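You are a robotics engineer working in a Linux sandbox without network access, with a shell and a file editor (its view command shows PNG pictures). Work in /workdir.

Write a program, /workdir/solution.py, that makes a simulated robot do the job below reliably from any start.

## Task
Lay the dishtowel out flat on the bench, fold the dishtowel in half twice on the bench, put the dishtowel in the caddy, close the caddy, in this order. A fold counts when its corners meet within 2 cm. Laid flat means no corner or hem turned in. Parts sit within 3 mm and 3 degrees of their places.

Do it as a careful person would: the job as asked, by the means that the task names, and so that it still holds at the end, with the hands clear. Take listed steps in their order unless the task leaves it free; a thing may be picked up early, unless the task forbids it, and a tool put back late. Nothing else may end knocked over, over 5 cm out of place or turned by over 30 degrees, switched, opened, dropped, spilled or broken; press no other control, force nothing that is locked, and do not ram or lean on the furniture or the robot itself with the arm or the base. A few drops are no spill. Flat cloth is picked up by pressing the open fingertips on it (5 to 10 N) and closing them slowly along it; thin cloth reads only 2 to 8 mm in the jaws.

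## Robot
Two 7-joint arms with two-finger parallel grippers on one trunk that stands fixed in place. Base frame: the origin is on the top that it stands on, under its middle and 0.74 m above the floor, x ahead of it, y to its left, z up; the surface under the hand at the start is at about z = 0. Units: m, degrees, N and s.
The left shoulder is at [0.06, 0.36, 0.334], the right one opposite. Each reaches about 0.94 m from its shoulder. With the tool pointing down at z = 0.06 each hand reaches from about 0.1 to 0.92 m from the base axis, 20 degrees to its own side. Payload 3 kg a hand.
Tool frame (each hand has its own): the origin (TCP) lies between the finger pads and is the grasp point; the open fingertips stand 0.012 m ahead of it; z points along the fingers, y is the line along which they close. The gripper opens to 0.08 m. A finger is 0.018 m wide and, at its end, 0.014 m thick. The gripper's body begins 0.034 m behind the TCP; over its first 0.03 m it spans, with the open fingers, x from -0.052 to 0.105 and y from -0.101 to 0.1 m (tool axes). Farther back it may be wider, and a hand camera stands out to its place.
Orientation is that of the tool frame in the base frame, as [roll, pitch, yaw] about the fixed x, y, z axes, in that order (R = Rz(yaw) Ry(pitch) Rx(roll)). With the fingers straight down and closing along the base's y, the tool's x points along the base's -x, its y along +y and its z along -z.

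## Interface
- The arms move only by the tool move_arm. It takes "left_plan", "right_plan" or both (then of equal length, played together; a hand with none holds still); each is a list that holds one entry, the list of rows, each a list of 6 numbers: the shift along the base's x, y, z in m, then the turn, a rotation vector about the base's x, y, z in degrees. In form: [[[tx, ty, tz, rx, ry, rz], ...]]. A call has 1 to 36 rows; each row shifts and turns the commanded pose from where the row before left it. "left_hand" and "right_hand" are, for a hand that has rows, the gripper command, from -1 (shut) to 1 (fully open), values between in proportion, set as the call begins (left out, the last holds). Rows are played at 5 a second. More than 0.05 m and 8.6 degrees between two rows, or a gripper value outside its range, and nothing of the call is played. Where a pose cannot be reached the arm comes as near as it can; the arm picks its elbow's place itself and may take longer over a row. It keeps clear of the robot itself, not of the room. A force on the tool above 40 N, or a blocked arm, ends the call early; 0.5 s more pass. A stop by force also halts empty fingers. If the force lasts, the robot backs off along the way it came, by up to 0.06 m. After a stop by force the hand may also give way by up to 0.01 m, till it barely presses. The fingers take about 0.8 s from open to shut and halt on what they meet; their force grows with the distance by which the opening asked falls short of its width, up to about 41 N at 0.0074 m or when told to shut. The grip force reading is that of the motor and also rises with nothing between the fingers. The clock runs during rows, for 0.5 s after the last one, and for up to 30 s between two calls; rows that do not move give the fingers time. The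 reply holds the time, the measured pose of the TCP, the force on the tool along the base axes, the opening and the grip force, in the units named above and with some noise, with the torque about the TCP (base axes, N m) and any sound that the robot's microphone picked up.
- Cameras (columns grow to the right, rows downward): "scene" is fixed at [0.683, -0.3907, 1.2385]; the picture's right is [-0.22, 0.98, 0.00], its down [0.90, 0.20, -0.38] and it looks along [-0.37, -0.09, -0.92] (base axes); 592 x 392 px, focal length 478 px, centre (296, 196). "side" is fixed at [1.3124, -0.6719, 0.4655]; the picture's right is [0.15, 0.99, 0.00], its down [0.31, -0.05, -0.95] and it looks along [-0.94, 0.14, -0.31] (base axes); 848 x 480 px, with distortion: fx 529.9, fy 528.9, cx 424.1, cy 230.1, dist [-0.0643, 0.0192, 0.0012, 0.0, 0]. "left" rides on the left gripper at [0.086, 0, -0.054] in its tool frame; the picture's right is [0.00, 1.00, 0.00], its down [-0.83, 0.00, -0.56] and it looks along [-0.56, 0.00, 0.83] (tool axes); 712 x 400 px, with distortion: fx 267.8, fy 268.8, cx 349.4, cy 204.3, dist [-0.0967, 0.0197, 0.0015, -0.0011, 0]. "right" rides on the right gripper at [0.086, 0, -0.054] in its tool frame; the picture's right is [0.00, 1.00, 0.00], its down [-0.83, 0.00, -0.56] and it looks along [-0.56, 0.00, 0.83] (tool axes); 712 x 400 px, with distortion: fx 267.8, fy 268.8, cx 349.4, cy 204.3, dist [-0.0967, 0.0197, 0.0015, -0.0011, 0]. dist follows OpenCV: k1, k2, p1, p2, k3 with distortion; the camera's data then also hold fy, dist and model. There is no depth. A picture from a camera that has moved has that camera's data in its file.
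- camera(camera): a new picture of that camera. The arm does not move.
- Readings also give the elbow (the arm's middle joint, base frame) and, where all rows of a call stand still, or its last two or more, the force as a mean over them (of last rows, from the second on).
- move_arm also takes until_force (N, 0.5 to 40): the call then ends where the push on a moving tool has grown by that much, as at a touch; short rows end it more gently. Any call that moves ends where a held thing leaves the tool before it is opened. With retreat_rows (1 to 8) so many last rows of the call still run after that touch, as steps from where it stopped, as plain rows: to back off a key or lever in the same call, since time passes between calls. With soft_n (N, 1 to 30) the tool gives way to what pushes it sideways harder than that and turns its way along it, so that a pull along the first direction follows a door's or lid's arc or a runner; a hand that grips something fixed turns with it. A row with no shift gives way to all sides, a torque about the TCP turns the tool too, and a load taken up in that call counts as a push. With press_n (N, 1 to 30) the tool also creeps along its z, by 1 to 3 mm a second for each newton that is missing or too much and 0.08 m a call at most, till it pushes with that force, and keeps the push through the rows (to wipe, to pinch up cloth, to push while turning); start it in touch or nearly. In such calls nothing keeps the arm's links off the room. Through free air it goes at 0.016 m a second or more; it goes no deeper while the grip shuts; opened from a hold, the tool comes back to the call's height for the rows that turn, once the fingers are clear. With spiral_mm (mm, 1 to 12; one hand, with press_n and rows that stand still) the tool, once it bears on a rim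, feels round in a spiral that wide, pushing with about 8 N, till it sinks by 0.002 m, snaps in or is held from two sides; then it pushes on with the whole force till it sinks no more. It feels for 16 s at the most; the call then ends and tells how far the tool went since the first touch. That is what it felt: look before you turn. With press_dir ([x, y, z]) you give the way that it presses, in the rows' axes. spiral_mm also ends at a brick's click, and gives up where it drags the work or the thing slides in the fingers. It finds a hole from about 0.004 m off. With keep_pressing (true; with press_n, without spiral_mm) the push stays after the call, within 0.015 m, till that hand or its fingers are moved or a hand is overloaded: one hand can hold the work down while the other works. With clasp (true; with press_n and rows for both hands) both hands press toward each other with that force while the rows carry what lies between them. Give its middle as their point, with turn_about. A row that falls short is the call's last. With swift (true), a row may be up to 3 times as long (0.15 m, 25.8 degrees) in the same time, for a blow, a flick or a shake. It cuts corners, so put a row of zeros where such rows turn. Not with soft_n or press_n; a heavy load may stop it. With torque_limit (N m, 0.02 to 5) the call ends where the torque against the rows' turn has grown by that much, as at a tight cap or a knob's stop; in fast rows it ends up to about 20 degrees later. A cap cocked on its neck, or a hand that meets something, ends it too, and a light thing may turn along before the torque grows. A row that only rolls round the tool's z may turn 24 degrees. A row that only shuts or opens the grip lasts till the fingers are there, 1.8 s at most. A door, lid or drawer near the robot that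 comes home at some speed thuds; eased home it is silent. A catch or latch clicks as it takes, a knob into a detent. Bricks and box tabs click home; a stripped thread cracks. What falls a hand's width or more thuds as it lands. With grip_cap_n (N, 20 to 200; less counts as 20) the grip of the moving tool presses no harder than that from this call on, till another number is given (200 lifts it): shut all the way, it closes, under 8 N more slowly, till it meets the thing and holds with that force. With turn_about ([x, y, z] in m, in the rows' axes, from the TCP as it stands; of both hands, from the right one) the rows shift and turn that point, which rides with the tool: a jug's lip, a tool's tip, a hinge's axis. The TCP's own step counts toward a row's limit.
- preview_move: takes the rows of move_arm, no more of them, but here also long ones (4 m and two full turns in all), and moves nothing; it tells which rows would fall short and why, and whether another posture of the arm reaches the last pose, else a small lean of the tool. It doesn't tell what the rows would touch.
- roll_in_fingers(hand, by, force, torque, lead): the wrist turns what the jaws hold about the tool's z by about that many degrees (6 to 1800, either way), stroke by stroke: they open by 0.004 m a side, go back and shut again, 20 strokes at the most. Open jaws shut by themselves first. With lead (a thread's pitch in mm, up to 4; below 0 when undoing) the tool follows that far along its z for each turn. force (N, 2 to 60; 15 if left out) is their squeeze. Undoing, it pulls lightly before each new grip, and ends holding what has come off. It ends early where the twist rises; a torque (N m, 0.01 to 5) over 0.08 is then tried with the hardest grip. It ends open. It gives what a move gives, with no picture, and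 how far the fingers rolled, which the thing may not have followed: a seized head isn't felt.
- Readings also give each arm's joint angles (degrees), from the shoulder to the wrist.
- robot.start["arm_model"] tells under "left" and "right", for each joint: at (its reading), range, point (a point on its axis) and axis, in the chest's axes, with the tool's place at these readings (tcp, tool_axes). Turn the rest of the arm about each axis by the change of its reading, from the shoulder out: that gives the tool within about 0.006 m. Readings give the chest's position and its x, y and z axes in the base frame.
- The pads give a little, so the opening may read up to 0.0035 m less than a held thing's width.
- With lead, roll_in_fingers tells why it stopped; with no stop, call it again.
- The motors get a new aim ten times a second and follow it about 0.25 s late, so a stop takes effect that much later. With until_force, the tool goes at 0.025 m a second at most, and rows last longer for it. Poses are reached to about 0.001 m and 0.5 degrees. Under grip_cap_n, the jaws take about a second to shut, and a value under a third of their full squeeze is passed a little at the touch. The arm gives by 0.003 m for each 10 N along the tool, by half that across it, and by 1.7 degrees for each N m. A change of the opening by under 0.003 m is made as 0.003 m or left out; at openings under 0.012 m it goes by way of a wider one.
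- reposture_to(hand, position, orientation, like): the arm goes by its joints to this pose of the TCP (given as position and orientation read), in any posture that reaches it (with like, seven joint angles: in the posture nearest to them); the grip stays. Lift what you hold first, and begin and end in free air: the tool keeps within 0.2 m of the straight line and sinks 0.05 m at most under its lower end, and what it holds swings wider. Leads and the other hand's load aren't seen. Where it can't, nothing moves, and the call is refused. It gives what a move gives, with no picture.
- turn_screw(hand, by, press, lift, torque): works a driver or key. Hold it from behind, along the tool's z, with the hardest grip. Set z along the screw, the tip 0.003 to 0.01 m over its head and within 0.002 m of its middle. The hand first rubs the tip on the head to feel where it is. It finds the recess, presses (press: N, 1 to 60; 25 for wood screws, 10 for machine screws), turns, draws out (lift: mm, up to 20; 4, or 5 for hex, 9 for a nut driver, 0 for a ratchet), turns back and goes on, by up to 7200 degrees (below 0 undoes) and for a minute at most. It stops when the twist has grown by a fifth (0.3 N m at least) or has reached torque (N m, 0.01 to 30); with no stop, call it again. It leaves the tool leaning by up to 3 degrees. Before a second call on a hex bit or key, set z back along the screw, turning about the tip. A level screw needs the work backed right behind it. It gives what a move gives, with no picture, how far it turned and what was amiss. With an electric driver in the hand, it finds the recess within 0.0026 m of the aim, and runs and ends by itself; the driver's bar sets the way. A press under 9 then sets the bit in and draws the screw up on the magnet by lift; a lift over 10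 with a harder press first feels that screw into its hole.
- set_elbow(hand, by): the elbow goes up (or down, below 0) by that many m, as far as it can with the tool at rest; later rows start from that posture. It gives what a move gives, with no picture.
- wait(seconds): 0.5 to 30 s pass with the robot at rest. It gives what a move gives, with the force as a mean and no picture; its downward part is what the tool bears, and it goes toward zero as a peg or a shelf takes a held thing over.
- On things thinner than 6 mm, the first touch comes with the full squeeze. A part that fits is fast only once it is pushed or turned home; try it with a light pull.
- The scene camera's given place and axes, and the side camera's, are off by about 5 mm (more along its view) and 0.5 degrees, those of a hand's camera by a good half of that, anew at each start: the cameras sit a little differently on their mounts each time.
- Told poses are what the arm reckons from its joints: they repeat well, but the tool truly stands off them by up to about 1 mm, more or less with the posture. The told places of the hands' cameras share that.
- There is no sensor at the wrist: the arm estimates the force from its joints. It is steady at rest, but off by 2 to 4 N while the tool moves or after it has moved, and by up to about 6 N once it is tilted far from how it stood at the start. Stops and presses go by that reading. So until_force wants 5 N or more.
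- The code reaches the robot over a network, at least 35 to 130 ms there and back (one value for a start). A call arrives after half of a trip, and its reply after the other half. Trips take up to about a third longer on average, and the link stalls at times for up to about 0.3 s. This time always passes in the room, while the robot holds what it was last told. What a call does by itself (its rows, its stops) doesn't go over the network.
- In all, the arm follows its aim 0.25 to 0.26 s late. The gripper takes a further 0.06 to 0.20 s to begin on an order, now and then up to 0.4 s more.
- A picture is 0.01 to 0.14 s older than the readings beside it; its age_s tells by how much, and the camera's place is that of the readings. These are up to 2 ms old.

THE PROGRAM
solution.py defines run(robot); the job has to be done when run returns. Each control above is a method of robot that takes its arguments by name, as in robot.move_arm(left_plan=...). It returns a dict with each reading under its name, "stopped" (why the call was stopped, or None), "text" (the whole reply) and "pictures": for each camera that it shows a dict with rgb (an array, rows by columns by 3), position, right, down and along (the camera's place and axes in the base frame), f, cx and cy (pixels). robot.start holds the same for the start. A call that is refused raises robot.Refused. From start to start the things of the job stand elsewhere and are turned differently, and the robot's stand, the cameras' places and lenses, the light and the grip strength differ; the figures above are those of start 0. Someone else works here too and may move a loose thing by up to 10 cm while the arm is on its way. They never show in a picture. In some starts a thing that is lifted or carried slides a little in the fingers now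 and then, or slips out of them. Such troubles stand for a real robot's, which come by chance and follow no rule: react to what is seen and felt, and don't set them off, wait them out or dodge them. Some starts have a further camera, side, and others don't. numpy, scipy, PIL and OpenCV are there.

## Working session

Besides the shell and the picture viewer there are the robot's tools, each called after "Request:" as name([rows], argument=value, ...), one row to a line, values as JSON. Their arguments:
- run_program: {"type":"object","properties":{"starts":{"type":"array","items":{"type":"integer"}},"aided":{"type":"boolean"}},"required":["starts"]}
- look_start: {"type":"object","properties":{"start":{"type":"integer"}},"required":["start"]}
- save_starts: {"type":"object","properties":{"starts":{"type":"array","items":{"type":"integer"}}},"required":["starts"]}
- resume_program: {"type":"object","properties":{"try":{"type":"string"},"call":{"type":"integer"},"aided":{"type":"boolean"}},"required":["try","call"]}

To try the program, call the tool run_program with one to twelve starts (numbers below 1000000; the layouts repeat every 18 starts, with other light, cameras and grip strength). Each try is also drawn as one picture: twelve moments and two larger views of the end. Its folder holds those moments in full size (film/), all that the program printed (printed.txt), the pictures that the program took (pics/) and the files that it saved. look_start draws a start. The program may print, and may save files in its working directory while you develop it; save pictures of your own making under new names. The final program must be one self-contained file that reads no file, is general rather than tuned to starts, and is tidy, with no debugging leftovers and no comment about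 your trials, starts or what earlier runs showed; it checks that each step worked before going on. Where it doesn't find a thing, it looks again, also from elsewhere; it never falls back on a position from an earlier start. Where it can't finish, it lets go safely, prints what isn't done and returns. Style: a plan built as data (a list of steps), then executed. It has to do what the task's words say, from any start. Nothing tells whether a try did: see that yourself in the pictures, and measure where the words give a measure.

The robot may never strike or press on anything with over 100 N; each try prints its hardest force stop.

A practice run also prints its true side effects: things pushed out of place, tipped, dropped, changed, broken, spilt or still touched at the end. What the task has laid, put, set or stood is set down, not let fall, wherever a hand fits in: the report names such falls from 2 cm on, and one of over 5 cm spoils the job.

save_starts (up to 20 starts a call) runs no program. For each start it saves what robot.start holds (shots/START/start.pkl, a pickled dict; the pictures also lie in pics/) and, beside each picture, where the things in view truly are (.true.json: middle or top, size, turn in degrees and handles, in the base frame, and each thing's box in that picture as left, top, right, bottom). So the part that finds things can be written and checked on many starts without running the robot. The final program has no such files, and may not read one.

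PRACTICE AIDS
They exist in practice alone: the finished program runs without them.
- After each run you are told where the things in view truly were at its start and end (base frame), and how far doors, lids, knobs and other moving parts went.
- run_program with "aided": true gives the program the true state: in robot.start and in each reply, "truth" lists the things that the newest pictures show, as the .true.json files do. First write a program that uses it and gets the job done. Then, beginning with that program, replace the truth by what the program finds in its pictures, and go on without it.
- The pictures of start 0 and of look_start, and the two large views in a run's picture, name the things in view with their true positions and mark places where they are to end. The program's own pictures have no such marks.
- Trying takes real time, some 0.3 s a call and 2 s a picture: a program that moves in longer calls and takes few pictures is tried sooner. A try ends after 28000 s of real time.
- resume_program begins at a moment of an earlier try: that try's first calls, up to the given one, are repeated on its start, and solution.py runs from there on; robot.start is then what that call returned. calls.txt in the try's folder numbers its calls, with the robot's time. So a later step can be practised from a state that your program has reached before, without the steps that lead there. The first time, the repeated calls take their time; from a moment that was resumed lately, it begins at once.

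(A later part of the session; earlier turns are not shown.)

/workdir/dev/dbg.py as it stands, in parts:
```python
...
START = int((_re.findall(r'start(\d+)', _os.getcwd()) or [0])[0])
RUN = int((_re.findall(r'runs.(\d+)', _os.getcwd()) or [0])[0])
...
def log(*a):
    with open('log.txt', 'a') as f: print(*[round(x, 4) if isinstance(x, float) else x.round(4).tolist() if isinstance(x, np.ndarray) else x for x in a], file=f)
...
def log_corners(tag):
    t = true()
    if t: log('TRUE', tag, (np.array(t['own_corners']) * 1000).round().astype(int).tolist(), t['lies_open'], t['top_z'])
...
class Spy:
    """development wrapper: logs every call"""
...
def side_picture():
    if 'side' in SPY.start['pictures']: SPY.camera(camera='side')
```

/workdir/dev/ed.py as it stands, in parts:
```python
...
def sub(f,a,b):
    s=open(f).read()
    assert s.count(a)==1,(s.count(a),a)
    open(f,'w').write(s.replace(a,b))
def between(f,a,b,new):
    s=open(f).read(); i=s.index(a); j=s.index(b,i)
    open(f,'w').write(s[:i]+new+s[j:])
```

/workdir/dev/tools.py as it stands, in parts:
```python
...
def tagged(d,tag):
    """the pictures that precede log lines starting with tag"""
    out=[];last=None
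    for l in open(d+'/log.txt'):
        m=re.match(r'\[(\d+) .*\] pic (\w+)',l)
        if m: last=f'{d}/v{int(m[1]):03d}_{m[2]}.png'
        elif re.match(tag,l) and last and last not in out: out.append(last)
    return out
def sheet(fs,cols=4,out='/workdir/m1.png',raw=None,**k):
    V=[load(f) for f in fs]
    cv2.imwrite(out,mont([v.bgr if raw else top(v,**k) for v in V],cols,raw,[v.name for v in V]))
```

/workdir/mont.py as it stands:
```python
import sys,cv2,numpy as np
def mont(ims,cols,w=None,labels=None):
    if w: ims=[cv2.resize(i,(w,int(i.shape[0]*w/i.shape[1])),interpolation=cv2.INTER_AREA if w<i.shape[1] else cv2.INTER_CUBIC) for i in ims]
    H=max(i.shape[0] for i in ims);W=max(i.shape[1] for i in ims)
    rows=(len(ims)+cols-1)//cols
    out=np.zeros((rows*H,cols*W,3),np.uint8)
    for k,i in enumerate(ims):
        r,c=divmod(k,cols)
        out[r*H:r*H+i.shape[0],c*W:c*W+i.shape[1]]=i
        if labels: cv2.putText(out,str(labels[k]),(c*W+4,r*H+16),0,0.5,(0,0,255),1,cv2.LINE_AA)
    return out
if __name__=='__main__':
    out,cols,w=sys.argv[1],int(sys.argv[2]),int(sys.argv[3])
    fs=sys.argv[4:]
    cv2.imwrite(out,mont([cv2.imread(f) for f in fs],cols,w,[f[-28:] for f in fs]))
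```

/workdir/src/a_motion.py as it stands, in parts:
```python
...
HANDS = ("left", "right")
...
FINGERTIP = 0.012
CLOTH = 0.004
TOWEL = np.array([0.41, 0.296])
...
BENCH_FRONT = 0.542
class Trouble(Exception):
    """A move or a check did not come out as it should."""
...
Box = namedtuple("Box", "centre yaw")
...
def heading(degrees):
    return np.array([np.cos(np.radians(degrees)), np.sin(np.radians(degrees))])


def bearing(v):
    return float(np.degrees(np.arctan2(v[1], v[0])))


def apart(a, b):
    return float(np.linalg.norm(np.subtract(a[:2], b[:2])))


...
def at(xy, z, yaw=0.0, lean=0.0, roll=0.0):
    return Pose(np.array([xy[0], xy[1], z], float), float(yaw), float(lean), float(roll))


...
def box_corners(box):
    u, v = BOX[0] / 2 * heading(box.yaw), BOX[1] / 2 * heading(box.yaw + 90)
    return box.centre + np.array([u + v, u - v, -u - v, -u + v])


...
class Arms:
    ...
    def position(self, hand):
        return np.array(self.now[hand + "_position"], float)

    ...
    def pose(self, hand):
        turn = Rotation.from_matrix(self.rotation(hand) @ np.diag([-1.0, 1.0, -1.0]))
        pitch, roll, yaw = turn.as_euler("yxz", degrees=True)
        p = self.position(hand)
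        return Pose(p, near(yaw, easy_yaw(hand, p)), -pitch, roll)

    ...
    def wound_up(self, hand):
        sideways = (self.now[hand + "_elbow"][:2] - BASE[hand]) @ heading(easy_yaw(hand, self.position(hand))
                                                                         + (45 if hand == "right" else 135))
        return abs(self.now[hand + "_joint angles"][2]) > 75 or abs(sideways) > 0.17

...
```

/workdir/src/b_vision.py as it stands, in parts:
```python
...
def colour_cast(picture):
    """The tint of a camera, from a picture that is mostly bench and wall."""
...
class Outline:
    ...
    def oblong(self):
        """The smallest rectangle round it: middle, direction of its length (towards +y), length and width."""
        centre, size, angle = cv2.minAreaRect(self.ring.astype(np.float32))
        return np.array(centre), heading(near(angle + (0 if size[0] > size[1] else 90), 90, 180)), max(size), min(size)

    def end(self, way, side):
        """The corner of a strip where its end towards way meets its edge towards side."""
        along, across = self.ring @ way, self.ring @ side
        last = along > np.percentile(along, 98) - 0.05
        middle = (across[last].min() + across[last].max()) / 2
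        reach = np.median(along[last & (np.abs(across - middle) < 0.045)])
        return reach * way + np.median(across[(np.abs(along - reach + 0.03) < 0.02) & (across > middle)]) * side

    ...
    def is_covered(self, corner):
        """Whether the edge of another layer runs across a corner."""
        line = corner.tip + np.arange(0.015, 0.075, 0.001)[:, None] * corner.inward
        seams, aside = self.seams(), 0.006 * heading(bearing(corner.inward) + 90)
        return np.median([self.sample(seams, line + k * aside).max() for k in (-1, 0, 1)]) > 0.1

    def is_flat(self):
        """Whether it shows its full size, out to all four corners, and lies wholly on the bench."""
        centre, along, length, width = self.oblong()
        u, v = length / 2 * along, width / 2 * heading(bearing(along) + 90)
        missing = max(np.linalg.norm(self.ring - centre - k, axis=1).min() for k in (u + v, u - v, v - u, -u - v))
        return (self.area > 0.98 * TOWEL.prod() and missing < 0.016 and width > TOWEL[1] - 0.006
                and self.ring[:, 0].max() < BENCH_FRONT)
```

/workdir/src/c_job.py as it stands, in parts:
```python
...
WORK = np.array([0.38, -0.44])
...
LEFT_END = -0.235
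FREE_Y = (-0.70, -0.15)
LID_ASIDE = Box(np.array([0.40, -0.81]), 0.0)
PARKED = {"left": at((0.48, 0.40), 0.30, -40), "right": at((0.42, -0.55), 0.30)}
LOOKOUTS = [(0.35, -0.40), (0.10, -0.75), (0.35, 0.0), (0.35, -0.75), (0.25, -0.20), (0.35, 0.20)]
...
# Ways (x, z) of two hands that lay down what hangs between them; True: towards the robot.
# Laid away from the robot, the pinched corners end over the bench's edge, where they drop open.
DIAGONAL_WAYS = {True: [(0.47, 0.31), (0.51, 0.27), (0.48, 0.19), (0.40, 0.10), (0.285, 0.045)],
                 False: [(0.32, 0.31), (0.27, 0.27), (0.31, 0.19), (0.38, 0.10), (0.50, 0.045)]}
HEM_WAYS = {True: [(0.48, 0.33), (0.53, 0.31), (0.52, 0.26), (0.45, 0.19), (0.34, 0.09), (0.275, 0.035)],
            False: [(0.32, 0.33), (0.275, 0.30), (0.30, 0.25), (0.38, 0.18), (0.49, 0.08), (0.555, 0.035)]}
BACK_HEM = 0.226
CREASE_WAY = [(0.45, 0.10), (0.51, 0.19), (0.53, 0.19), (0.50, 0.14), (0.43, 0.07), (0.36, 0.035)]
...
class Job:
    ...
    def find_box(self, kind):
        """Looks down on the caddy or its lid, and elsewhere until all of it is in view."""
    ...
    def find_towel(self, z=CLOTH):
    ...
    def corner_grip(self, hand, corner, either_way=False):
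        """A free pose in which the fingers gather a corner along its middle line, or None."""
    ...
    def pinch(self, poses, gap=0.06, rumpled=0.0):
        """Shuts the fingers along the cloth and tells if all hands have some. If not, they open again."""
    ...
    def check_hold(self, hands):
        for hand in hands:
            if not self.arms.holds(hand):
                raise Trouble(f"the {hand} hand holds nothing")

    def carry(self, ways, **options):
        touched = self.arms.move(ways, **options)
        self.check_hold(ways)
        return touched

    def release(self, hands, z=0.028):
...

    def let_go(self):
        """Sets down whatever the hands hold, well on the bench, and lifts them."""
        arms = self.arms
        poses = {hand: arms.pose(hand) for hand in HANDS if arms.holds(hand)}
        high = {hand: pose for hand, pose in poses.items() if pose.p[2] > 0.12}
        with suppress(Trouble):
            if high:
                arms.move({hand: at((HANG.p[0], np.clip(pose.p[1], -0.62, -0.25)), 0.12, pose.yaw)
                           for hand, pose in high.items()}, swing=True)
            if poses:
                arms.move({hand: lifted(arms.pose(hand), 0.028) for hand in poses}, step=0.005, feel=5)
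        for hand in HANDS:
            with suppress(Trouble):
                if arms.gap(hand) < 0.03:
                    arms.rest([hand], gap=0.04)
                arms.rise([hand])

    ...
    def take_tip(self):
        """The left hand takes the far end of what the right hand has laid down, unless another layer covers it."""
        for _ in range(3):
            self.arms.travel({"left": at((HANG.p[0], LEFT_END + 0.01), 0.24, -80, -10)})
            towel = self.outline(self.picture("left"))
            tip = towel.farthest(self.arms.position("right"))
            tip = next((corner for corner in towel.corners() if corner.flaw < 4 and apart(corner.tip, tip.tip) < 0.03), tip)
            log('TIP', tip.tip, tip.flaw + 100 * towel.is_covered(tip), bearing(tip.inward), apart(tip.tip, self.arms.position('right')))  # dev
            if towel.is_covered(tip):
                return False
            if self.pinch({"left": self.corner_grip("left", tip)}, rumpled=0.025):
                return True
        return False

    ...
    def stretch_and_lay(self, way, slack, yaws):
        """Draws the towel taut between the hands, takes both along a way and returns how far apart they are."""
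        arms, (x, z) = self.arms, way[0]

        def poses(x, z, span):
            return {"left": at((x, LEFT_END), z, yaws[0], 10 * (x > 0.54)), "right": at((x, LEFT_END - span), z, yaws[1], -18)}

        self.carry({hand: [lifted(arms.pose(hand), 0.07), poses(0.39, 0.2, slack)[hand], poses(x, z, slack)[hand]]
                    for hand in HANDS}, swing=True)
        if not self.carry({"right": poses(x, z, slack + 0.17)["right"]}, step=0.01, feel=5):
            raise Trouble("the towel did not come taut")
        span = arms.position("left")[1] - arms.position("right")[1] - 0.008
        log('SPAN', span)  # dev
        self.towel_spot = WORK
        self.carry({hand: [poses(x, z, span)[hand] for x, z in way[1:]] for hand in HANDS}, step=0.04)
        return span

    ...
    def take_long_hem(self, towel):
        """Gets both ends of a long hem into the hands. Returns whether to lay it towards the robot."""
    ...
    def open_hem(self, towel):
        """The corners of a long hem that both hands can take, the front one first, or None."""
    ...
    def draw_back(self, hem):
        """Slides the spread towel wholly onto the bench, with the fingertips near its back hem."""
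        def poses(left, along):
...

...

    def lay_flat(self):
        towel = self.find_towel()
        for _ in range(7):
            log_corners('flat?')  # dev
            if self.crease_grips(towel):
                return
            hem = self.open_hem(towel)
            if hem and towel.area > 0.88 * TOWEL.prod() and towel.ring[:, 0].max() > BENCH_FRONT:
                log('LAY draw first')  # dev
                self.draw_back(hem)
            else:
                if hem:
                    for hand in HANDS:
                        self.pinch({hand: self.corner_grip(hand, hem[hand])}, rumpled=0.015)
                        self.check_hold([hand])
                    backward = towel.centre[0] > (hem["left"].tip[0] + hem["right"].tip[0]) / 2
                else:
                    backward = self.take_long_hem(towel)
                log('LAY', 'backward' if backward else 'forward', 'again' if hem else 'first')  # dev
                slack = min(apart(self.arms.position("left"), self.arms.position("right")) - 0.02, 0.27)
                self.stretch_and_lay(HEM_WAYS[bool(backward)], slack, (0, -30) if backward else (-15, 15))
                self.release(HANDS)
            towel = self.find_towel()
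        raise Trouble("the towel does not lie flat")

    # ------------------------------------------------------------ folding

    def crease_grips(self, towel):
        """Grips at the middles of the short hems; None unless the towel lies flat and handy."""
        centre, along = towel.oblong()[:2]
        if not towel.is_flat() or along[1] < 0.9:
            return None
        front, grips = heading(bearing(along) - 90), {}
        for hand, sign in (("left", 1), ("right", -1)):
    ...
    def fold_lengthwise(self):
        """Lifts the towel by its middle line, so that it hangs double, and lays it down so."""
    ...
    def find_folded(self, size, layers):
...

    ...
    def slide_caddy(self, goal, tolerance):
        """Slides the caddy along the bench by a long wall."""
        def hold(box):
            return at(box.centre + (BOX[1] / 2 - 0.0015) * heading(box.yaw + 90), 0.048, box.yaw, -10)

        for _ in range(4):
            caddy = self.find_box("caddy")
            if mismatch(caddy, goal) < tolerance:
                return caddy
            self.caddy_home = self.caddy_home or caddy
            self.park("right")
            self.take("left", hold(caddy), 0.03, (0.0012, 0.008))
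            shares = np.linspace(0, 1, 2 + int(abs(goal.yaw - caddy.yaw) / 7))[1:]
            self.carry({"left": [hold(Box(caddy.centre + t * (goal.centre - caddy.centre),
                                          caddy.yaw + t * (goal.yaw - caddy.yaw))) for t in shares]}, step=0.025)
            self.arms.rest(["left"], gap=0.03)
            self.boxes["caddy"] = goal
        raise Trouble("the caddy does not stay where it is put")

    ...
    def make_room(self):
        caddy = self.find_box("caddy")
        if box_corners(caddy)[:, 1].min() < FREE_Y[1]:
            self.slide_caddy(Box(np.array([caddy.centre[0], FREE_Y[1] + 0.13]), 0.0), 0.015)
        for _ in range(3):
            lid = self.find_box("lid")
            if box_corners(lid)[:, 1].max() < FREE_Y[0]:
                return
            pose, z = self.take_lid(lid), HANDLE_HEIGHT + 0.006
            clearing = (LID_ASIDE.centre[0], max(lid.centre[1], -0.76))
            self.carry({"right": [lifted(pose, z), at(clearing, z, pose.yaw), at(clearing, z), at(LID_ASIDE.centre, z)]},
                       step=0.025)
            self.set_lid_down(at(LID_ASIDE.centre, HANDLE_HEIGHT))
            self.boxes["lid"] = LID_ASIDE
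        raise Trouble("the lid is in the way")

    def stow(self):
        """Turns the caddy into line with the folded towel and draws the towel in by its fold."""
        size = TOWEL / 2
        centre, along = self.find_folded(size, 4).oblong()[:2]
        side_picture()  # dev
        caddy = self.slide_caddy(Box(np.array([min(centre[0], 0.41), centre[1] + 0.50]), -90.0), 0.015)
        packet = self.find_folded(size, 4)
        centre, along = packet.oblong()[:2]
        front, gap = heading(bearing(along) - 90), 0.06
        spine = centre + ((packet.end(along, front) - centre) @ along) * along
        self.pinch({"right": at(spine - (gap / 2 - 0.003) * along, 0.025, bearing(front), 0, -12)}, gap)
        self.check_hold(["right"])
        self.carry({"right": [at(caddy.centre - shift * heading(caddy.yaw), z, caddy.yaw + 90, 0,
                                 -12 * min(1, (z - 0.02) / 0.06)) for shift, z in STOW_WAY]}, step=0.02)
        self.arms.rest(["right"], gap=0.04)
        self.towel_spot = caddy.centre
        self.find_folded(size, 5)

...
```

```bash
cd /workdir && cat dev/ed.py && cat build && python3 - <<'E'
exec(open('dev/ed.py').read())
sub(C,'''FREE_Y = (-0.70, -0.15)
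LID_ASIDE = Box(np.array([0.40, -0.81]), 0.0)
''','''FREE_Y = -0.70
LID_ASIDE = Box(np.array([0.40, -0.81]), 0.0)
CADDY_IN_LINE = Box(np.array([0.40, 0.06]), -90.0)
''')
sub(C,'''# Laid away from the robot, the pinched corners end over the bench's edge, where they drop open.
''','')
sub(C,'''            False: [(0.32, 0.33), (0.275, 0.30), (0.30, 0.25), (0.38, 0.18), (0.49, 0.08), (0.555, 0.035)]}
''','''            False: [(0.32, 0.33), (0.275, 0.30), (0.28, 0.25), (0.34, 0.18), (0.44, 0.08), (0.495, 0.035)]}
# A towel that is already spread may end with its pinched corners over the bench's edge, where they drop open.
EDGE_WAY = HEM_WAYS[False][:-1] + [(0.545, 0.035)]
''')
sub(C,'''        arms, (x, z) = self.arms, way[0]
''','''        arms, x, z = self.arms, 0.42, way[0][1]
''')
sub(C,"poses(0.39, 0.2, slack)[hand]","poses(x, 0.2, slack)[hand]")
sub(C,"for x, z in way[1:]] for hand in HANDS}, step=0.04)","for x, z in way] for hand in HANDS}, step=0.04)")
sub(C,'''            if towel.is_covered(tip):
                return False
            if self.pinch({"left": self.corner_grip("left", tip)}, rumpled=0.025):''','''            pose = self.corner_grip("left", tip)
            if towel.is_covered(tip) or not pose:
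                return False
            if self.pinch({"left": pose}, rumpled=0.025):''')
between(C,'    def lay_flat(self):','    # ------------------------------------------------------------ folding','''    def lay_again(self, towel, hem):
        for hand in HANDS:
            self.pinch({hand: self.corner_grip(hand, hem[hand])}, rumpled=0.015)
            self.check_hold([hand])
        backward = towel.centre[0] > (hem["left"].tip[0] + hem["right"].tip[0]) / 2
        log('LAY', 'backward' if backward else 'forward', 'again')  # dev
        self.lay_by_hem(backward, towel.area > 0.9 * TOWEL.prod())

    def lay_by_hem(self, backward, over_edge=False):
        slack = min(apart(self.arms.position("left"), self.arms.position("right")) - 0.02, 0.27)
        way = EDGE_WAY if over_edge and not backward else HEM_WAYS[bool(backward)]
        self.stretch_and_lay(way, slack, (0, -30) if backward else (-15, 15))
        self.release(HANDS)

    def lay_flat(self):
        for _ in range(9):
            towel = self.find_towel()
            log_corners('flat?')  # dev
            if self.crease_grips(towel):
                return
            hem = self.open_hem(towel)
            if not hem:
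                backward = self.take_long_hem(towel)
                log('LAY', 'backward' if backward else 'forward', 'first')  # dev
                self.lay_by_hem(backward)
            elif towel.overhangs(hem["left"].tip, hem["right"].tip):
                log('LAY draw first')  # dev
                self.draw_back(hem)
            else:
                self.lay_again(towel, hem)
        raise Trouble("the towel does not lie flat")

''')
sub(B,'''    def is_flat(self):''','''    def overhangs(self, left, right):
        """Whether it lies spread from these two corners to the bench's edge and hangs over it."""
        depth = BENCH_FRONT - (left[0] + right[0]) / 2
        front = self.points[abs(self.points[:, 0] - BENCH_FRONT + 0.01) < 0.003]
        return (0.2 < depth < TOWEL[1] + 0.005 and self.area > 0.97 * TOWEL[0] * depth
                and len(front) > 0 and np.ptp(front[:, 1]) > TOWEL[0] - 0.02)

    def is_flat(self):''')
sub(C,'''        caddy = self.find_box("caddy")
        if box_corners(caddy)[:, 1].min() < FREE_Y[1]:
            self.slide_caddy(Box(np.array([caddy.centre[0], FREE_Y[1] + 0.13]), 0.0), 0.015)
''','''        self.slide_caddy(CADDY_IN_LINE, 0.02)
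''')
sub(C,"FREE_Y[0]","FREE_Y")
sub(C,'''        """Turns the caddy into line with the folded towel and draws the towel in by its fold."""
        size = TOWEL / 2
        centre, along = self.find_folded(size, 4).oblong()[:2]
        side_picture()  # dev
        caddy = self.slide_caddy(Box(np.array([min(centre[0], 0.41), centre[1] + 0.50]), -90.0), 0.015)
''','''        """Draws the folded towel by its fold into the caddy, which stands in line with it."""
        size = TOWEL / 2
        caddy = self.slide_caddy(CADDY_IN_LINE, 0.02)
''')
sub(C,'''        high = {hand: pose for hand, pose in poses.items() if pose.p[2] > 0.12}
        with suppress(Trouble):
            if high:
''','''        with suppress(Trouble):
            if any(pose.p[2] > 0.12 or pose.p[0] > 0.5 for pose in poses.values()):
''')
sub(C,"for hand, pose in high.items()}, swing=True)","for hand, pose in poses.items()}, swing=True)")
sub(A,'''        return abs(self.now[hand + "_joint angles"][2]) > 75 or abs(sideways) > 0.17''','''        joints = self.now[hand + "_joint angles"]
        return abs(joints[2]) > 60 or joints[5] < 20 or abs(sideways) > 0.17''')
E
sed -i "s/j{r\[h+'_joint angles'\]\[2\]:.0f}\"/j{r[h+'_joint angles'][2]:.0f},{r[h+'_joint angles'][5]:.0f}\"/" dev/dbg.py; grep -n "joint angles" dev/dbg.py | cut -c1-60; ls runs/036_start109 | tr '\n' ' ' | cut -c1-400; head -5 runs/036_start109/calls.txt
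```

```text
A,B,C='src/a_motion.py','src/b_vision.py','src/c_job.py'
def sub(f,a,b):
    s=open(f).read()
    assert s.count(a)==1,(s.count(a),a)
    open(f,'w').write(s.replace(a,b))
def between(f,a,b,new):
    s=open(f).read(); i=s.index(a); j=s.index(b,i)
    open(f,'w').write(s[:i]+new+s[j:])
#!/bin/bash
cd /workdir
if [ "$1" = final ]; then cat src/a_motion.py src/b_vision.py src/c_job.py | grep -v '# dev$' > solution.py
else cat src/a_motion.py src/b_vision.py dev/dbg.py src/c_job.py $1 > solution.py; fi
python3 -c "import ast;ast.parse(open('solution.py').read())" && wc solution.py
62:                log(head, *[f"{h[0].upper()}{np.round(r[h
64:                if (r['stopped'] and 'as much as' not in 
calls.txt film film.png log.txt pics printed.txt solution.py v003_right.json v003_right.png v005_right.json v005_right.png v007_right.json v007_right.png v009_right.json v009_right.png v011_right.json v011_right.png v013_right.json v013_right.png v015_right.json v015_right.png v025_right.json v025_right.png v027_right.json v027_right.png v029_right.json v029_right.png v037_left.json v037_left.png 
1 3.2 s move_arm
2 4.4 s move_arm
3 4.5 s camera
4 8.0 s move_arm
5 8.0 s camera
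```

```bash
cd /workdir && cat > dev/resume.py <<'E'


import glob as _glob
def preset(robot, src):
    robot = Spy(robot)
    job = Job(robot)
    d = f'/workdir/runs/{src:03d}_start{START}'
    t = open(d + '/log.txt').read()
    job.mounts['right'] = np.array(_json.loads(_re.findall(r'MOUNT (\[.*?\])', t)[-1])) / 1000
    for h in HANDS:
        g = sorted(_glob.glob(f'{d}/v*_{h}.png'))
        if g: job.casts[h] = colour_cast({'rgb': cv2.imread(g[0])[:, :, ::-1]})
    log('MOUNT', job.mounts['right'] * 1000)
    m = _re.findall(r'BOX caddy \[(.*?), (.*?)\] (\S+)', t)[1]
    job.caddy_home = job.boxes['caddy'] = Box(np.array([float(m[0]), float(m[1])]), float(m[2]))
    job.boxes['lid'] = LID_ASIDE
    job.towel_spot = WORK
    return job
E
cat > dev/x1.py <<'E'
def run(robot):
    job = preset(robot, 36)
    job.lay_flat()
    job.fold_lengthwise()
    job.find_folded(TOWEL / [1, 2], 2)
E
./build "dev/resume.py dev/x1.py"
```

```text
 1135  6386 56158 solution.py
```

Request:
resume_program(try="036_start109", call=67, aided=true)

```text
start 109: the program ran to its end; ended at 303 s after 79 calls; force stops 0; side effects: none; picture: runs/037_start109/film.png
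truly, at the start (base frame, m): dishtowel middle [0.083, -0.719, 0.018], its own corners [[0.127, -0.78, 0.003], [0.159, -0.612, 0.003], [-0.033, -0.658, 0.003], [0.028, -0.878, 0.003]], 34% lying open; bench top [0.152, -0.235, 0.0], turned 90.0 degrees; towel box top [0.342, 0.06, 0.004], turned 90.0 degrees; caddy lid middle [0.391, -0.618, 0.018], turned 14.0 degrees; caddy middle [0.342, 0.06, 0.028], turned 90.0 degrees
truly, at the end (base frame, m): dishtowel middle [0.41, -0.44, 0.007], its own corners [[0.473, -0.651, 0.008], [0.485, -0.237, 0.005], [0.46, -0.23, 0.003], [0.472, -0.643, 0.003]], 50% lying open; bench top [0.152, -0.235, 0.0], turned 90.0 degrees; towel box top [0.342, 0.06, 0.004], turned 90.0 degrees; caddy lid middle [0.399, -0.81, 0.018], turned 90.0 degrees
```

```bash
cd /workdir && ./sm 037; ./lg 037_start109 190 | head -42
```

```text
109 t=302.6 (83%) DRAW (101%) BACK* S34 (100%) FORW* S32 (84%) DRAW (103%) (102%) (50%) SPREAD 2 [[1,-8],[25,-7]]
MOUNT [4.2124,-1.215,-1.4027,-2.9268,-0.0219,0.4147]
[1 t=134.8] R[0.42,-0.44,0.31] F0.5 g59.4/0 j-17,82  
[2 t=134.8] pic right [[0.543,-0.55,0.007],[0.564,-0.19,-0.055],[0.325,-0.181,0.011],[0.32,-0.596,0.007]] 0.84 0.014
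[3 t=136.7] R[0.481,-0.39,0.31] F0.4 g59.4/0 j-14,82  
[4 t=136.7] pic right [[0.543,-0.55,0.007],[0.564,-0.19,-0.055],[0.325,-0.181,0.011],[0.32,-0.596,0.007]] 0.84 0.014
TOWEL 0.8366 [0.4415,-0.3889] [-0.0089,1.0] 0.419 0.2573 [1.0,1.6]
TRUE flat? [[543,-550,7],[564,-190,-55],[325,-181,11],[320,-596,7]] 0.84 0.014
LAY draw first
PINCH {'left': [0.367,-0.226,0.018,-170.354,0.0,0.0],'right': [0.365,-0.546,0.02,-0.354,-15.0,0.0]}
[5 t=142.0] L[0.368,-0.226,0.109] F-1.7 g29.8/0 j-22,45 R[0.367,-0.545,0.111] F-0.5 g30.4/0 j-27,38 
[6 t=143.7] L[0.366,-0.226,0.03] F-0.7 g29.8/0 j-19,38 R[0.364,-0.546,0.032] F0.7 g30.4/0 j-24,24  
[7 t=144.7] L[0.368,-0.227,0.018] F0.7 g29.8/0 j-18,38 R[0.366,-0.546,0.019] F0.9 g30.4/0 j-23,22  
[8 t=146.2] L[0.3676,-0.2271,0.0159] F8.2 g29.9/1 j-18,37 R[0.3648,-0.5466,0.017] F9.5 g30.4/0 j-22,22 press_n=9.00 
[9 t=149.2] L[0.2724,-0.2803,0.0158] F7.7 g29.8/0 j-16,38 R[0.2722,-0.5999,0.017] F7.7 g30.4/0 j-30,15 press_n=7.00 press_dir=[0,0,-1] 
[10 t=150.8] L[0.27,-0.278,0.105] F-0.3 g29.8/0 j-4,44 R[0.27,-0.6,0.107] F-0.8 g30.4/0 j-48,36  
[11 t=156.5] L[0.481,0.398,0.301] F-2.5 g29.8/0 j-39,58  
[12 t=159.7] R[0.481,-0.39,0.309] F0.4 g30.4/0 j-22,81  
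[13 t=159.7] pic right [[0.489,-0.588,0.003],[0.516,-0.231,0.012],[0.227,-0.235,0.011],[0.227,-0.649,0.007]] 0.98 0.022
[14 t=161.6] R[0.414,-0.439,0.31] F-0.1 g30.4/0 j-26,82  
[15 t=161.6] pic right [[0.489,-0.588,0.003],[0.516,-0.231,0.012],[0.227,-0.235,0.011],[0.227,-0.649,0.007]] 0.98 0.022
TOWEL 1.0146 [0.3734,-0.4404] [-0.0145,0.9999] 0.4216 0.3027 [0.8,1.3,1.4,5.6]
TRUE flat? [[489,-588,3],[516,-231,12],[227,-235,11],[227,-649,7]] 0.98 0.022
PINCH {'left': [0.259,-0.27,0.016,26.425,0.0,-2.0]}
[16 t=166.6] L[0.259,-0.27,0.11] F-1.4 g59.8/0 j-14,40 
[17 t=167.6] L[0.26,-0.27,0.032] F-0.2 g59.8/0 j-12,34  
[18 t=169.3] L[0.259,-0.2707,0.0175] F2.4 g59.8/0 j-11,33 until_force=5 TOUCH
[19 t=170.8] L[0.2591,-0.2705,0.0165] F8.9 g60.1/1 j-11,33 press_n=9.00 
[20 t=173.2] L[0.259,-0.271,0.016] F8.6 g4.1/40 j-11,32 
PINCH {'right': [0.261,-0.617,0.016,-43.16,0.0,2.0]}
[21 t=175.4] R[0.261,-0.616,0.111] F0.3 g60.4/0 j-52,20 
[22 t=179.9] R[0.261,-0.616,0.11] F-0.1 g60.4/0 j53,21 hand=right 
[23 t=181.5] R[0.261,-0.616,0.03] F0.0 g60.4/0 j17,4  
[24 t=183.4] R[0.2611,-0.6169,0.0145] F3.1 g60.3/0 j9,1 until_force=5 TOUCH
[25 t=184.8] R[0.2609,-0.6169,0.014] F9.0 g60.4/0 j8,1 press_n=9.00 
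[26 t=186.8] R[0.262,-0.615,0.015] F6.8 g5.0/24 j8,1 
LAY backward again
[27 t=190.4] L[0.42,-0.234,0.329] F0.5 g3.8/40 j-11,72 R[0.42,-0.507,0.327] F-0.8 g4.3/40 j54,84  
[28 t=194.7] R[0.4195,-0.5865,0.3285] F0.1 g4.3/40 j55,82 until_force=5 TOUCH
SPAN 0.3433
[29 t=198.6] L[0.276,-0.234,0.035] F-0.7 g3.8/40 j-7,33 R[0.276,-0.578,0.036] F0.1 g4.3/40 j44,32  
[30 t=199.4] L[0.276,-0.234,0.028] F1.5 g3.8/40 j-7,32 R[0.275,-0.578,0.027] F0.8 g4.3/40 j41,32  
[31 t=200.8] L[0.276,-0.234,0.028] F1.0 g60.0/0 j-7,32 R[0.275,-0.579,0.027] F0.5 g60.2/0 j41,32 
```

```bash
cd /workdir && python3 - <<'E'
exec(open('dev/tools.py').read())
d='/workdir/runs/037_start109'
sheet(tagged(d,'TOWEL'),4,box=(.18,.6,-.7,-.13),cell=.0013)
E
./lg 037_start109 190 | tail -22
```

```text
[65 t=271.4] pic right [[0.523,-0.643,0.003],[0.517,-0.234,0.013],[0.224,-0.235,0.005],[0.229,-0.647,0.013]] 1.0 0.013
TOWEL 1.0301 [0.3742,-0.4412] [-0.0135,0.9999] 0.4201 0.3028 [0.9,0.9,1.5,3.0]
TRUE flat? [[523,-643,3],[517,-234,13],[224,-235,5],[229,-647,13]] 1.0 0.013
[66 t=272.3] R[0.415,-0.441,0.31] F-0.1 g30.3/0 j50,82  
[67 t=272.3] pic right [[0.523,-0.643,0.003],[0.517,-0.234,0.013],[0.224,-0.235,0.005],[0.229,-0.647,0.013]] 1.0 0.013
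TOWEL 1.0297 [0.3746,-0.4423] [-0.0062,1.0] 0.4216 0.3014 [1.1,1.4,1.7,2.8]
PINCH {'left': [0.377,-0.248,0.018,-86.647,0.0,0.0],'right': [0.38,-0.634,0.018,-86.647,0.0,0.0]}
[68 t=277.8] L[0.377,-0.248,0.11] F-0.9 g60.0/0 j19,47 R[0.381,-0.634,0.109] F0.2 g60.3/0 j49,23 
[69 t=279.7] L[0.376,-0.248,0.03] F-0.2 g60.0/0 j17,40 R[0.38,-0.635,0.03] F-0.2 g60.3/0 j26,15  
[70 t=280.5] L[0.376,-0.248,0.018] F0.6 g60.0/0 j16,40 R[0.38,-0.634,0.018] F0.4 g60.3/0 j23,14  
[71 t=282.0] L[0.3773,-0.2493,0.016] F9.0 g60.0/0 j16,40 R[0.3805,-0.6345,0.0157] F8.7 g60.3/0 j22,14 press_n=9.00 
[72 t=287.6] L[0.378,-0.25,0.016] F8.5 g6.3/17 j16,40 R[0.381,-0.634,0.016] F7.8 g6.8/25 j22,13 
[73 t=291.8] L[0.36,-0.249,0.03] F0.1 g6.2/17 j17,41 R[0.359,-0.635,0.033] F0.6 g6.1/21 j25,14  
[74 t=292.6] L[0.36,-0.249,0.028] F0.2 g6.2/16 j17,41 R[0.359,-0.635,0.028] F0.9 g6.1/22 j23,13  
[75 t=294.0] L[0.36,-0.248,0.028] F0.8 g60.3/0 j17,41 R[0.359,-0.636,0.028] F0.2 g60.4/0 j23,13 
[76 t=295.0] L[0.359,-0.248,0.11] F-3.0 g60.3/0 j20,47 R[0.358,-0.636,0.109] F0.2 g60.4/0 j48,22  
[77 t=299.6] L[0.48,0.4,0.3] F0.1 g60.3/0 j-3,55  
[78 t=302.6] R[0.445,-0.44,0.31] F-1.2 g60.4/0 j56,82  
[79 t=302.6] pic right [[0.473,-0.651,0.008],[0.485,-0.237,0.005],[0.46,-0.23,0.003],[0.472,-0.643,0.003]] 0.5 0.021
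TOWEL 0.509 [0.4108,-0.4434] [0.0094,1.0] 0.4241 0.1566 [2.6,2.6,4.6,7.4]
TRUE folded 2 [[473,-651,8],[485,-237,5],[460,-230,3],[472,-643,3]] 0.5 0.021
SPREAD 2 [[1,-8],[25,-7]]
```

View /workdir/m1.png

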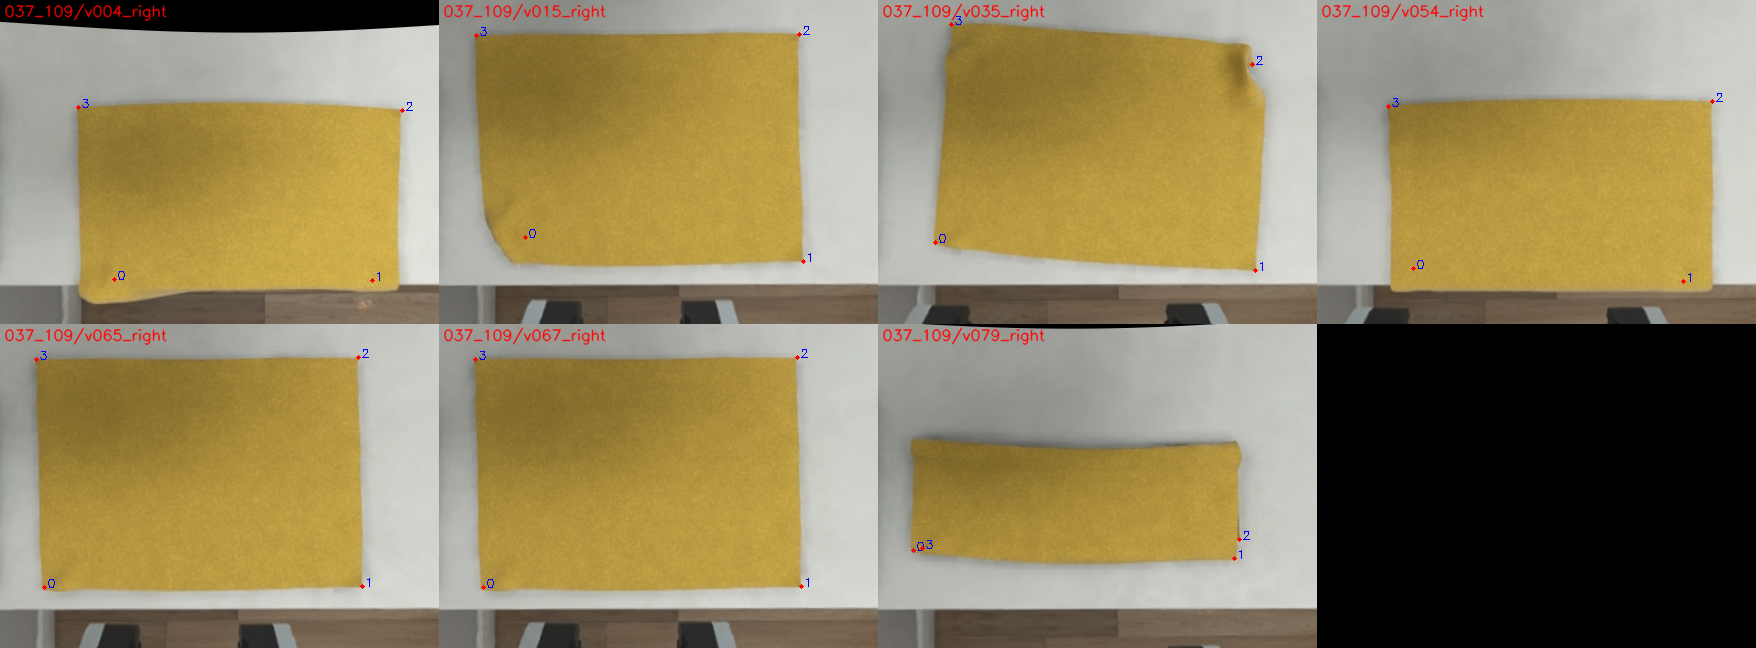

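```bash
cd /workdir && python3 - <<'E'
exec(open('dev/ed.py').read())
sub(A,'''        joints = self.now[hand + "_joint angles"]
        return abs(joints[2]) > 60 or joints[5] < 20 or abs(sideways) > 0.17''','''        return abs(self.now[hand + "_joint angles"][2]) > 60 or abs(sideways) > 0.17''')
E
cat > dev/x1.py <<'E'
def snap(job, tag, cam='scene'):
    job.arms.robot.camera(camera=cam); log_corners(tag)
V = {38: {}, 39: dict(gap=0.04, shift=0), 40: dict(inset=0.03, shift=0), 41: dict(shift=0, twist=0)}
def run(robot):
    job = preset(robot, 36); v = V[RUN]; log('NOTE', v)
    towel = job.find_towel(); log_corners('flat')
    centre, along = towel.oblong()[:2]
    front, grips = heading(bearing(along) - 90), {}
    for hand, sign in (("left", 1), ("right", -1)):
        middle = (towel.end(sign * along, front) + towel.end(sign * along, -front)) / 2
        grips[hand] = at(middle - sign * v.get('inset', .015) * along + v.get('shift', .005) * front, FINGERTIP + 1.5 * CLOTH, bearing(along) - 180 + v.get('twist', 3))
    job.pinch(grips, v.get('gap', .06))
    snap(job, 'pinched', 'left'); snap(job, 'pinched', 'right')
    span, left_y = apart(grips["left"].p, grips["right"].p), LEFT_END - 0.015
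    ys = (("left", left_y), ("right", left_y - span))
    job.carry({hand: [at((x, y), z, -90) for x, z in CREASE_WAY[:2]] for hand, y in ys}, step=0.03)
    snap(job, 'hanging', 'right'); snap(job, 'hanging', 'left'); side_picture()
    job.carry({hand: [at((x, y), z, -90) for x, z in CREASE_WAY[2:]] for hand, y in ys}, step=0.03)
    snap(job, 'laid', 'right'); side_picture()
    job.release(HANDS)
    job.towel_spot = WORK + [0.025, 0.0]
    job.find_folded(TOWEL / [1, 2], 2)
E
./build "dev/resume.py dev/x1.py"
```

```text
 1151  6538 57366 solution.py
```

Request:
resume_program(try="037_start109", call=132, aided=true)

```text
start 109: the program ran to its end; ended at 303 s after 20 calls; force stops 0; side effects: none; picture: runs/038_start109/film.png
truly, at the start (base frame, m): dishtowel middle [0.083, -0.719, 0.018], its own corners [[0.127, -0.78, 0.003], [0.159, -0.612, 0.003], [-0.033, -0.658, 0.003], [0.028, -0.878, 0.003]], 34% lying open; bench top [0.152, -0.235, 0.0], turned 90.0 degrees; towel box top [0.342, 0.06, 0.004], turned 90.0 degrees; caddy lid middle [0.391, -0.618, 0.018], turned 14.0 degrees; caddy middle [0.342, 0.06, 0.028], turned 90.0 degrees
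truly, at the end (base frame, m): dishtowel middle [0.41, -0.441, 0.007], its own corners [[0.471, -0.652, 0.008], [0.474, -0.238, 0.004], [0.42, -0.246, 0.003], [0.469, -0.646, 0.003]], 50% lying open; bench top [0.152, -0.235, 0.0], turned 90.0 degrees; towel box top [0.342, 0.06, 0.004], turned 90.0 degrees; caddy lid middle [0.399, -0.81, 0.018], turned 90.0 degrees
```

Request:
resume_program(try="037_start109", call=132, aided=true)

```text
start 109: the program ran to its end; ended at 302 s after 20 calls; force stops 0; side effects: none; picture: runs/039_start109/film.png
truly, at the start (base frame, m): dishtowel middle [0.083, -0.719, 0.018], its own corners [[0.127, -0.78, 0.003], [0.159, -0.612, 0.003], [-0.033, -0.658, 0.003], [0.028, -0.878, 0.003]], 34% lying open; bench top [0.152, -0.235, 0.0], turned 90.0 degrees; towel box top [0.342, 0.06, 0.004], turned 90.0 degrees; caddy lid middle [0.391, -0.618, 0.018], turned 14.0 degrees; caddy middle [0.342, 0.06, 0.028], turned 90.0 degrees
truly, at the end (base frame, m): dishtowel middle [0.421, -0.441, 0.007], its own corners [[0.489, -0.648, 0.008], [0.491, -0.236, 0.016], [0.479, -0.232, 0.003], [0.478, -0.65, 0.003]], 50% lying open; bench top [0.152, -0.235, 0.0], turned 90.0 degrees; towel box top [0.342, 0.06, 0.004], turned 90.0 degrees; caddy lid middle [0.399, -0.81, 0.018], turned 90.0 degrees
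```

Request:
resume_program(try="037_start109", call=132, aided=true)

```text
start 109: the program ran to its end; ended at 306 s after 21 calls; force stops 0; side effects: none; picture: runs/040_start109/film.png
truly, at the start (base frame, m): dishtowel middle [0.083, -0.719, 0.018], its own corners [[0.127, -0.78, 0.003], [0.159, -0.612, 0.003], [-0.033, -0.658, 0.003], [0.028, -0.878, 0.003]], 34% lying open; bench top [0.152, -0.235, 0.0], turned 90.0 degrees; towel box top [0.342, 0.06, 0.004], turned 90.0 degrees; caddy lid middle [0.391, -0.618, 0.018], turned 14.0 degrees; caddy middle [0.342, 0.06, 0.028], turned 90.0 degrees
truly, at the end (base frame, m): dishtowel middle [0.406, -0.428, 0.007], its own corners [[0.475, -0.638, 0.008], [0.473, -0.226, 0.017], [0.465, -0.217, 0.003], [0.463, -0.634, 0.003]], 50% lying open; bench top [0.152, -0.235, 0.0], turned 90.0 degrees; towel box top [0.342, 0.06, 0.004], turned 90.0 degrees; caddy lid middle [0.399, -0.81, 0.018], turned 90.0 degrees
```

Request:
resume_program(try="037_start109", call=132, aided=true)

```text
start 109: the program ran to its end; ended at 304 s after 20 calls; force stops 0; side effects: none; picture: runs/041_start109/film.png
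truly, at the start (base frame, m): dishtowel middle [0.083, -0.719, 0.018], its own corners [[0.127, -0.78, 0.003], [0.159, -0.612, 0.003], [-0.033, -0.658, 0.003], [0.028, -0.878, 0.003]], 34% lying open; bench top [0.152, -0.235, 0.0], turned 90.0 degrees; towel box top [0.342, 0.06, 0.004], turned 90.0 degrees; caddy lid middle [0.391, -0.618, 0.018], turned 14.0 degrees; caddy middle [0.342, 0.06, 0.028], turned 90.0 degrees
truly, at the end (base frame, m): dishtowel middle [0.409, -0.442, 0.007], its own corners [[0.477, -0.648, 0.008], [0.474, -0.236, 0.017], [0.467, -0.233, 0.003], [0.466, -0.651, 0.003]], 50% lying open; bench top [0.152, -0.235, 0.0], turned 90.0 degrees; towel box top [0.342, 0.06, 0.004], turned 90.0 degrees; caddy lid middle [0.399, -0.81, 0.018], turned 90.0 degrees
```

```bash
cd /workdir; for r in 038 039 040 041; do ./lg ${r}_start109 190 | grep -E '^(NOTE|TRUE|PINCH|SPREAD)|g[0-9]\.[0-9]/' | uniq | cut -c1-130; done
```

```text
NOTE {}
TRUE flat [[523,-643,3],[517,-234,13],[224,-235,5],[229,-647,13]] 1.0 0.013
PINCH {'left': [0.377,-0.248,0.018,-86.625,0.0,0.0],'right': [0.38,-0.635,0.018,-86.625,0.0,0.0]}
[7 t=286.3] L[0.378,-0.25,0.016] F8.7 g6.6/13 j16,40 R[0.381,-0.635,0.016] F7.9 g6.5/27 j22,13 
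TRUE pinched [[496,-648,3],[491,-233,13],[255,-230,5],[257,-646,13]] 0.88 0.024
[10 t=288.7] L[0.509,-0.248,0.185] F-1.0 g6.4/12 j19,65 R[0.509,-0.636,0.186] F0.0 g4.7/40 j47,41  
TRUE hanging [[506,-649,57],[514,-236,55],[456,-236,65],[494,-643,54]] 0.12 0.195
TRUE hanging [[493,-647,60],[507,-236,55],[453,-235,66],[481,-641,55]] 0.14 0.195
[13 t=291.5] L[0.36,-0.25,0.035] F-0.5 g6.4/12 j17,41 R[0.36,-0.637,0.036] F0.2 g4.7/40 j25,14  
TRUE laid [[471,-652,8],[473,-237,3],[420,-247,3],[469,-646,3]] 0.45 0.043
[15 t=292.4] L[0.36,-0.25,0.028] F-0.3 g6.5/13 j17,40 R[0.359,-0.637,0.028] F0.6 g4.7/40 j23,13  
TRUE folded 2 [[471,-652,8],[474,-238,4],[420,-246,3],[469,-646,3]] 0.5 0.025
SPREAD 2 [[2,-6],[54,8]]
NOTE {'gap': 0.04,'shift': 0}
TRUE flat [[523,-643,3],[517,-234,13],[224,-235,5],[229,-647,13]] 1.0 0.013
PINCH {'left': [0.372,-0.248,0.018,-86.636,0.0,0.0],'right': [0.375,-0.634,0.018,-86.636,0.0,0.0]}
[7 t=283.5] L[0.373,-0.249,0.016] F7.8 g4.0/39 j16,39 R[0.375,-0.635,0.016] F5.6 g4.0/40 j22,13 
TRUE pinched [[505,-648,3],[500,-233,13],[242,-232,5],[248,-649,13]] 0.93 0.016
[10 t=286.7] L[0.509,-0.25,0.186] F-0.9 g4.0/40 j19,65 R[0.51,-0.636,0.187] F-0.9 g4.0/40 j47,41  
TRUE hanging [[501,-648,42],[518,-236,40],[493,-233,39],[490,-648,45]] 0.1 0.187
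TRUE hanging [[503,-648,41],[521,-236,41],[497,-232,39],[491,-648,44]] 0.1 0.187
[13 t=290.2] L[0.36,-0.25,0.035] F-0.6 g3.9/40 j18,41 R[0.36,-0.637,0.036] F0.6 g4.0/40 j26,14  
TRUE laid [[489,-648,8],[491,-235,16],[479,-231,3],[478,-650,3]] 0.48 0.036
[15 t=291.1] L[0.361,-0.25,0.028] F-0.1 g3.9/40 j17,40 R[0.36,-0.637,0.028] F1.5 g4.0/40 j24,13  
TRUE folded 2 [[489,-648,8],[491,-236,16],[479,-232,3],[478,-650,3]] 0.5 0.032
SPREAD 2 [[11,2],[12,-4]]
NOTE {'inset': 0.03,'shift': 0}
TRUE flat [[523,-643,3],[517,-234,13],[224,-235,5],[229,-647,13]] 1.0 0.013
PINCH {'left': [0.372,-0.262,0.018,-86.636,0.0,0.0],'right': [0.375,-0.619,0.018,-86.636,0.0,0.0]}
[8 t=289.1] L[0.373,-0.264,0.016] F9.1 g7.2/19 j16,41 R[0.375,-0.62,0.016] F10.1 g7.0/24 j23,13 
TRUE pinched [[494,-647,3],[491,-234,13],[254,-232,5],[256,-648,13]] 0.86 0.018
[11 t=291.5] L[0.509,-0.248,0.184] F-1.3 g7.2/18 j19,66 R[0.51,-0.606,0.187] F-0.6 g7.0/24 j52,41  
TRUE hanging [[516,-637,56],[517,-226,51],[498,-216,52],[505,-631,57]] 0.11 0.188
TRUE hanging [[508,-637,56],[522,-227,51],[493,-216,52],[497,-632,57]] 0.12 0.188
[14 t=294.4] L[0.361,-0.25,0.035] F0.3 g7.2/18 j18,41 R[0.359,-0.607,0.034] F0.4 g6.9/23 j26,12  
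TRUE laid [[475,-638,8],[473,-226,17],[465,-217,3],[463,-634,3]] 0.44 0.037
[16 t=295.2] L[0.361,-0.251,0.028] F-1.8 g7.2/18 j17,40 R[0.359,-0.606,0.028] F1.1 g6.9/23 j24,12  
TRUE folded 2 [[475,-638,8],[473,-226,17],[465,-217,3],[463,-634,3]] 0.5 0.027
SPREAD 2 [[12,-4],[8,-9]]
NOTE {'shift': 0,'twist': 0}
TRUE flat [[523,-643,3],[517,-234,13],[224,-235,5],[229,-647,13]] 1.0 0.013
PINCH {'left': [0.372,-0.247,0.018,-89.636,0.0,0.0],'right': [0.375,-0.634,0.018,-89.636,0.0,0.0]}
[7 t=287.6] L[0.372,-0.249,0.016] F7.9 g7.0/18 j16,40 R[0.376,-0.634,0.016] F7.4 g4.6/40 j22,13 
TRUE pinched [[495,-647,3],[490,-234,13],[252,-233,5],[260,-649,13]] 0.87 0.029
[10 t=290.1] L[0.509,-0.248,0.184] F-0.3 g6.9/18 j19,65 R[0.509,-0.637,0.187] F0.0 g4.6/40 j48,41  
TRUE hanging [[511,-647,55],[516,-237,51],[497,-234,52],[499,-650,57]] 0.11 0.198
TRUE hanging [[509,-647,55],[516,-237,51],[497,-234,52],[497,-649,57]] 0.11 0.198
[13 t=292.8] L[0.36,-0.25,0.035] F-0.1 g6.9/18 j17,41 R[0.36,-0.636,0.035] F0.0 g4.6/40 j26,14  
TRUE laid [[477,-648,8],[473,-235,17],[467,-233,3],[466,-652,3]] 0.46 0.046
[15 t=293.7] L[0.36,-0.251,0.029] F0.2 g6.9/18 j17,40 R[0.36,-0.637,0.027] F1.3 g4.6/40 j24,14  
TRUE folded 2 [[477,-648,8],[474,-236,17],[467,-233,3],[466,-651,3]] 0.5 0.029
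SPREAD 2 [[11,3],[7,-3]]
```

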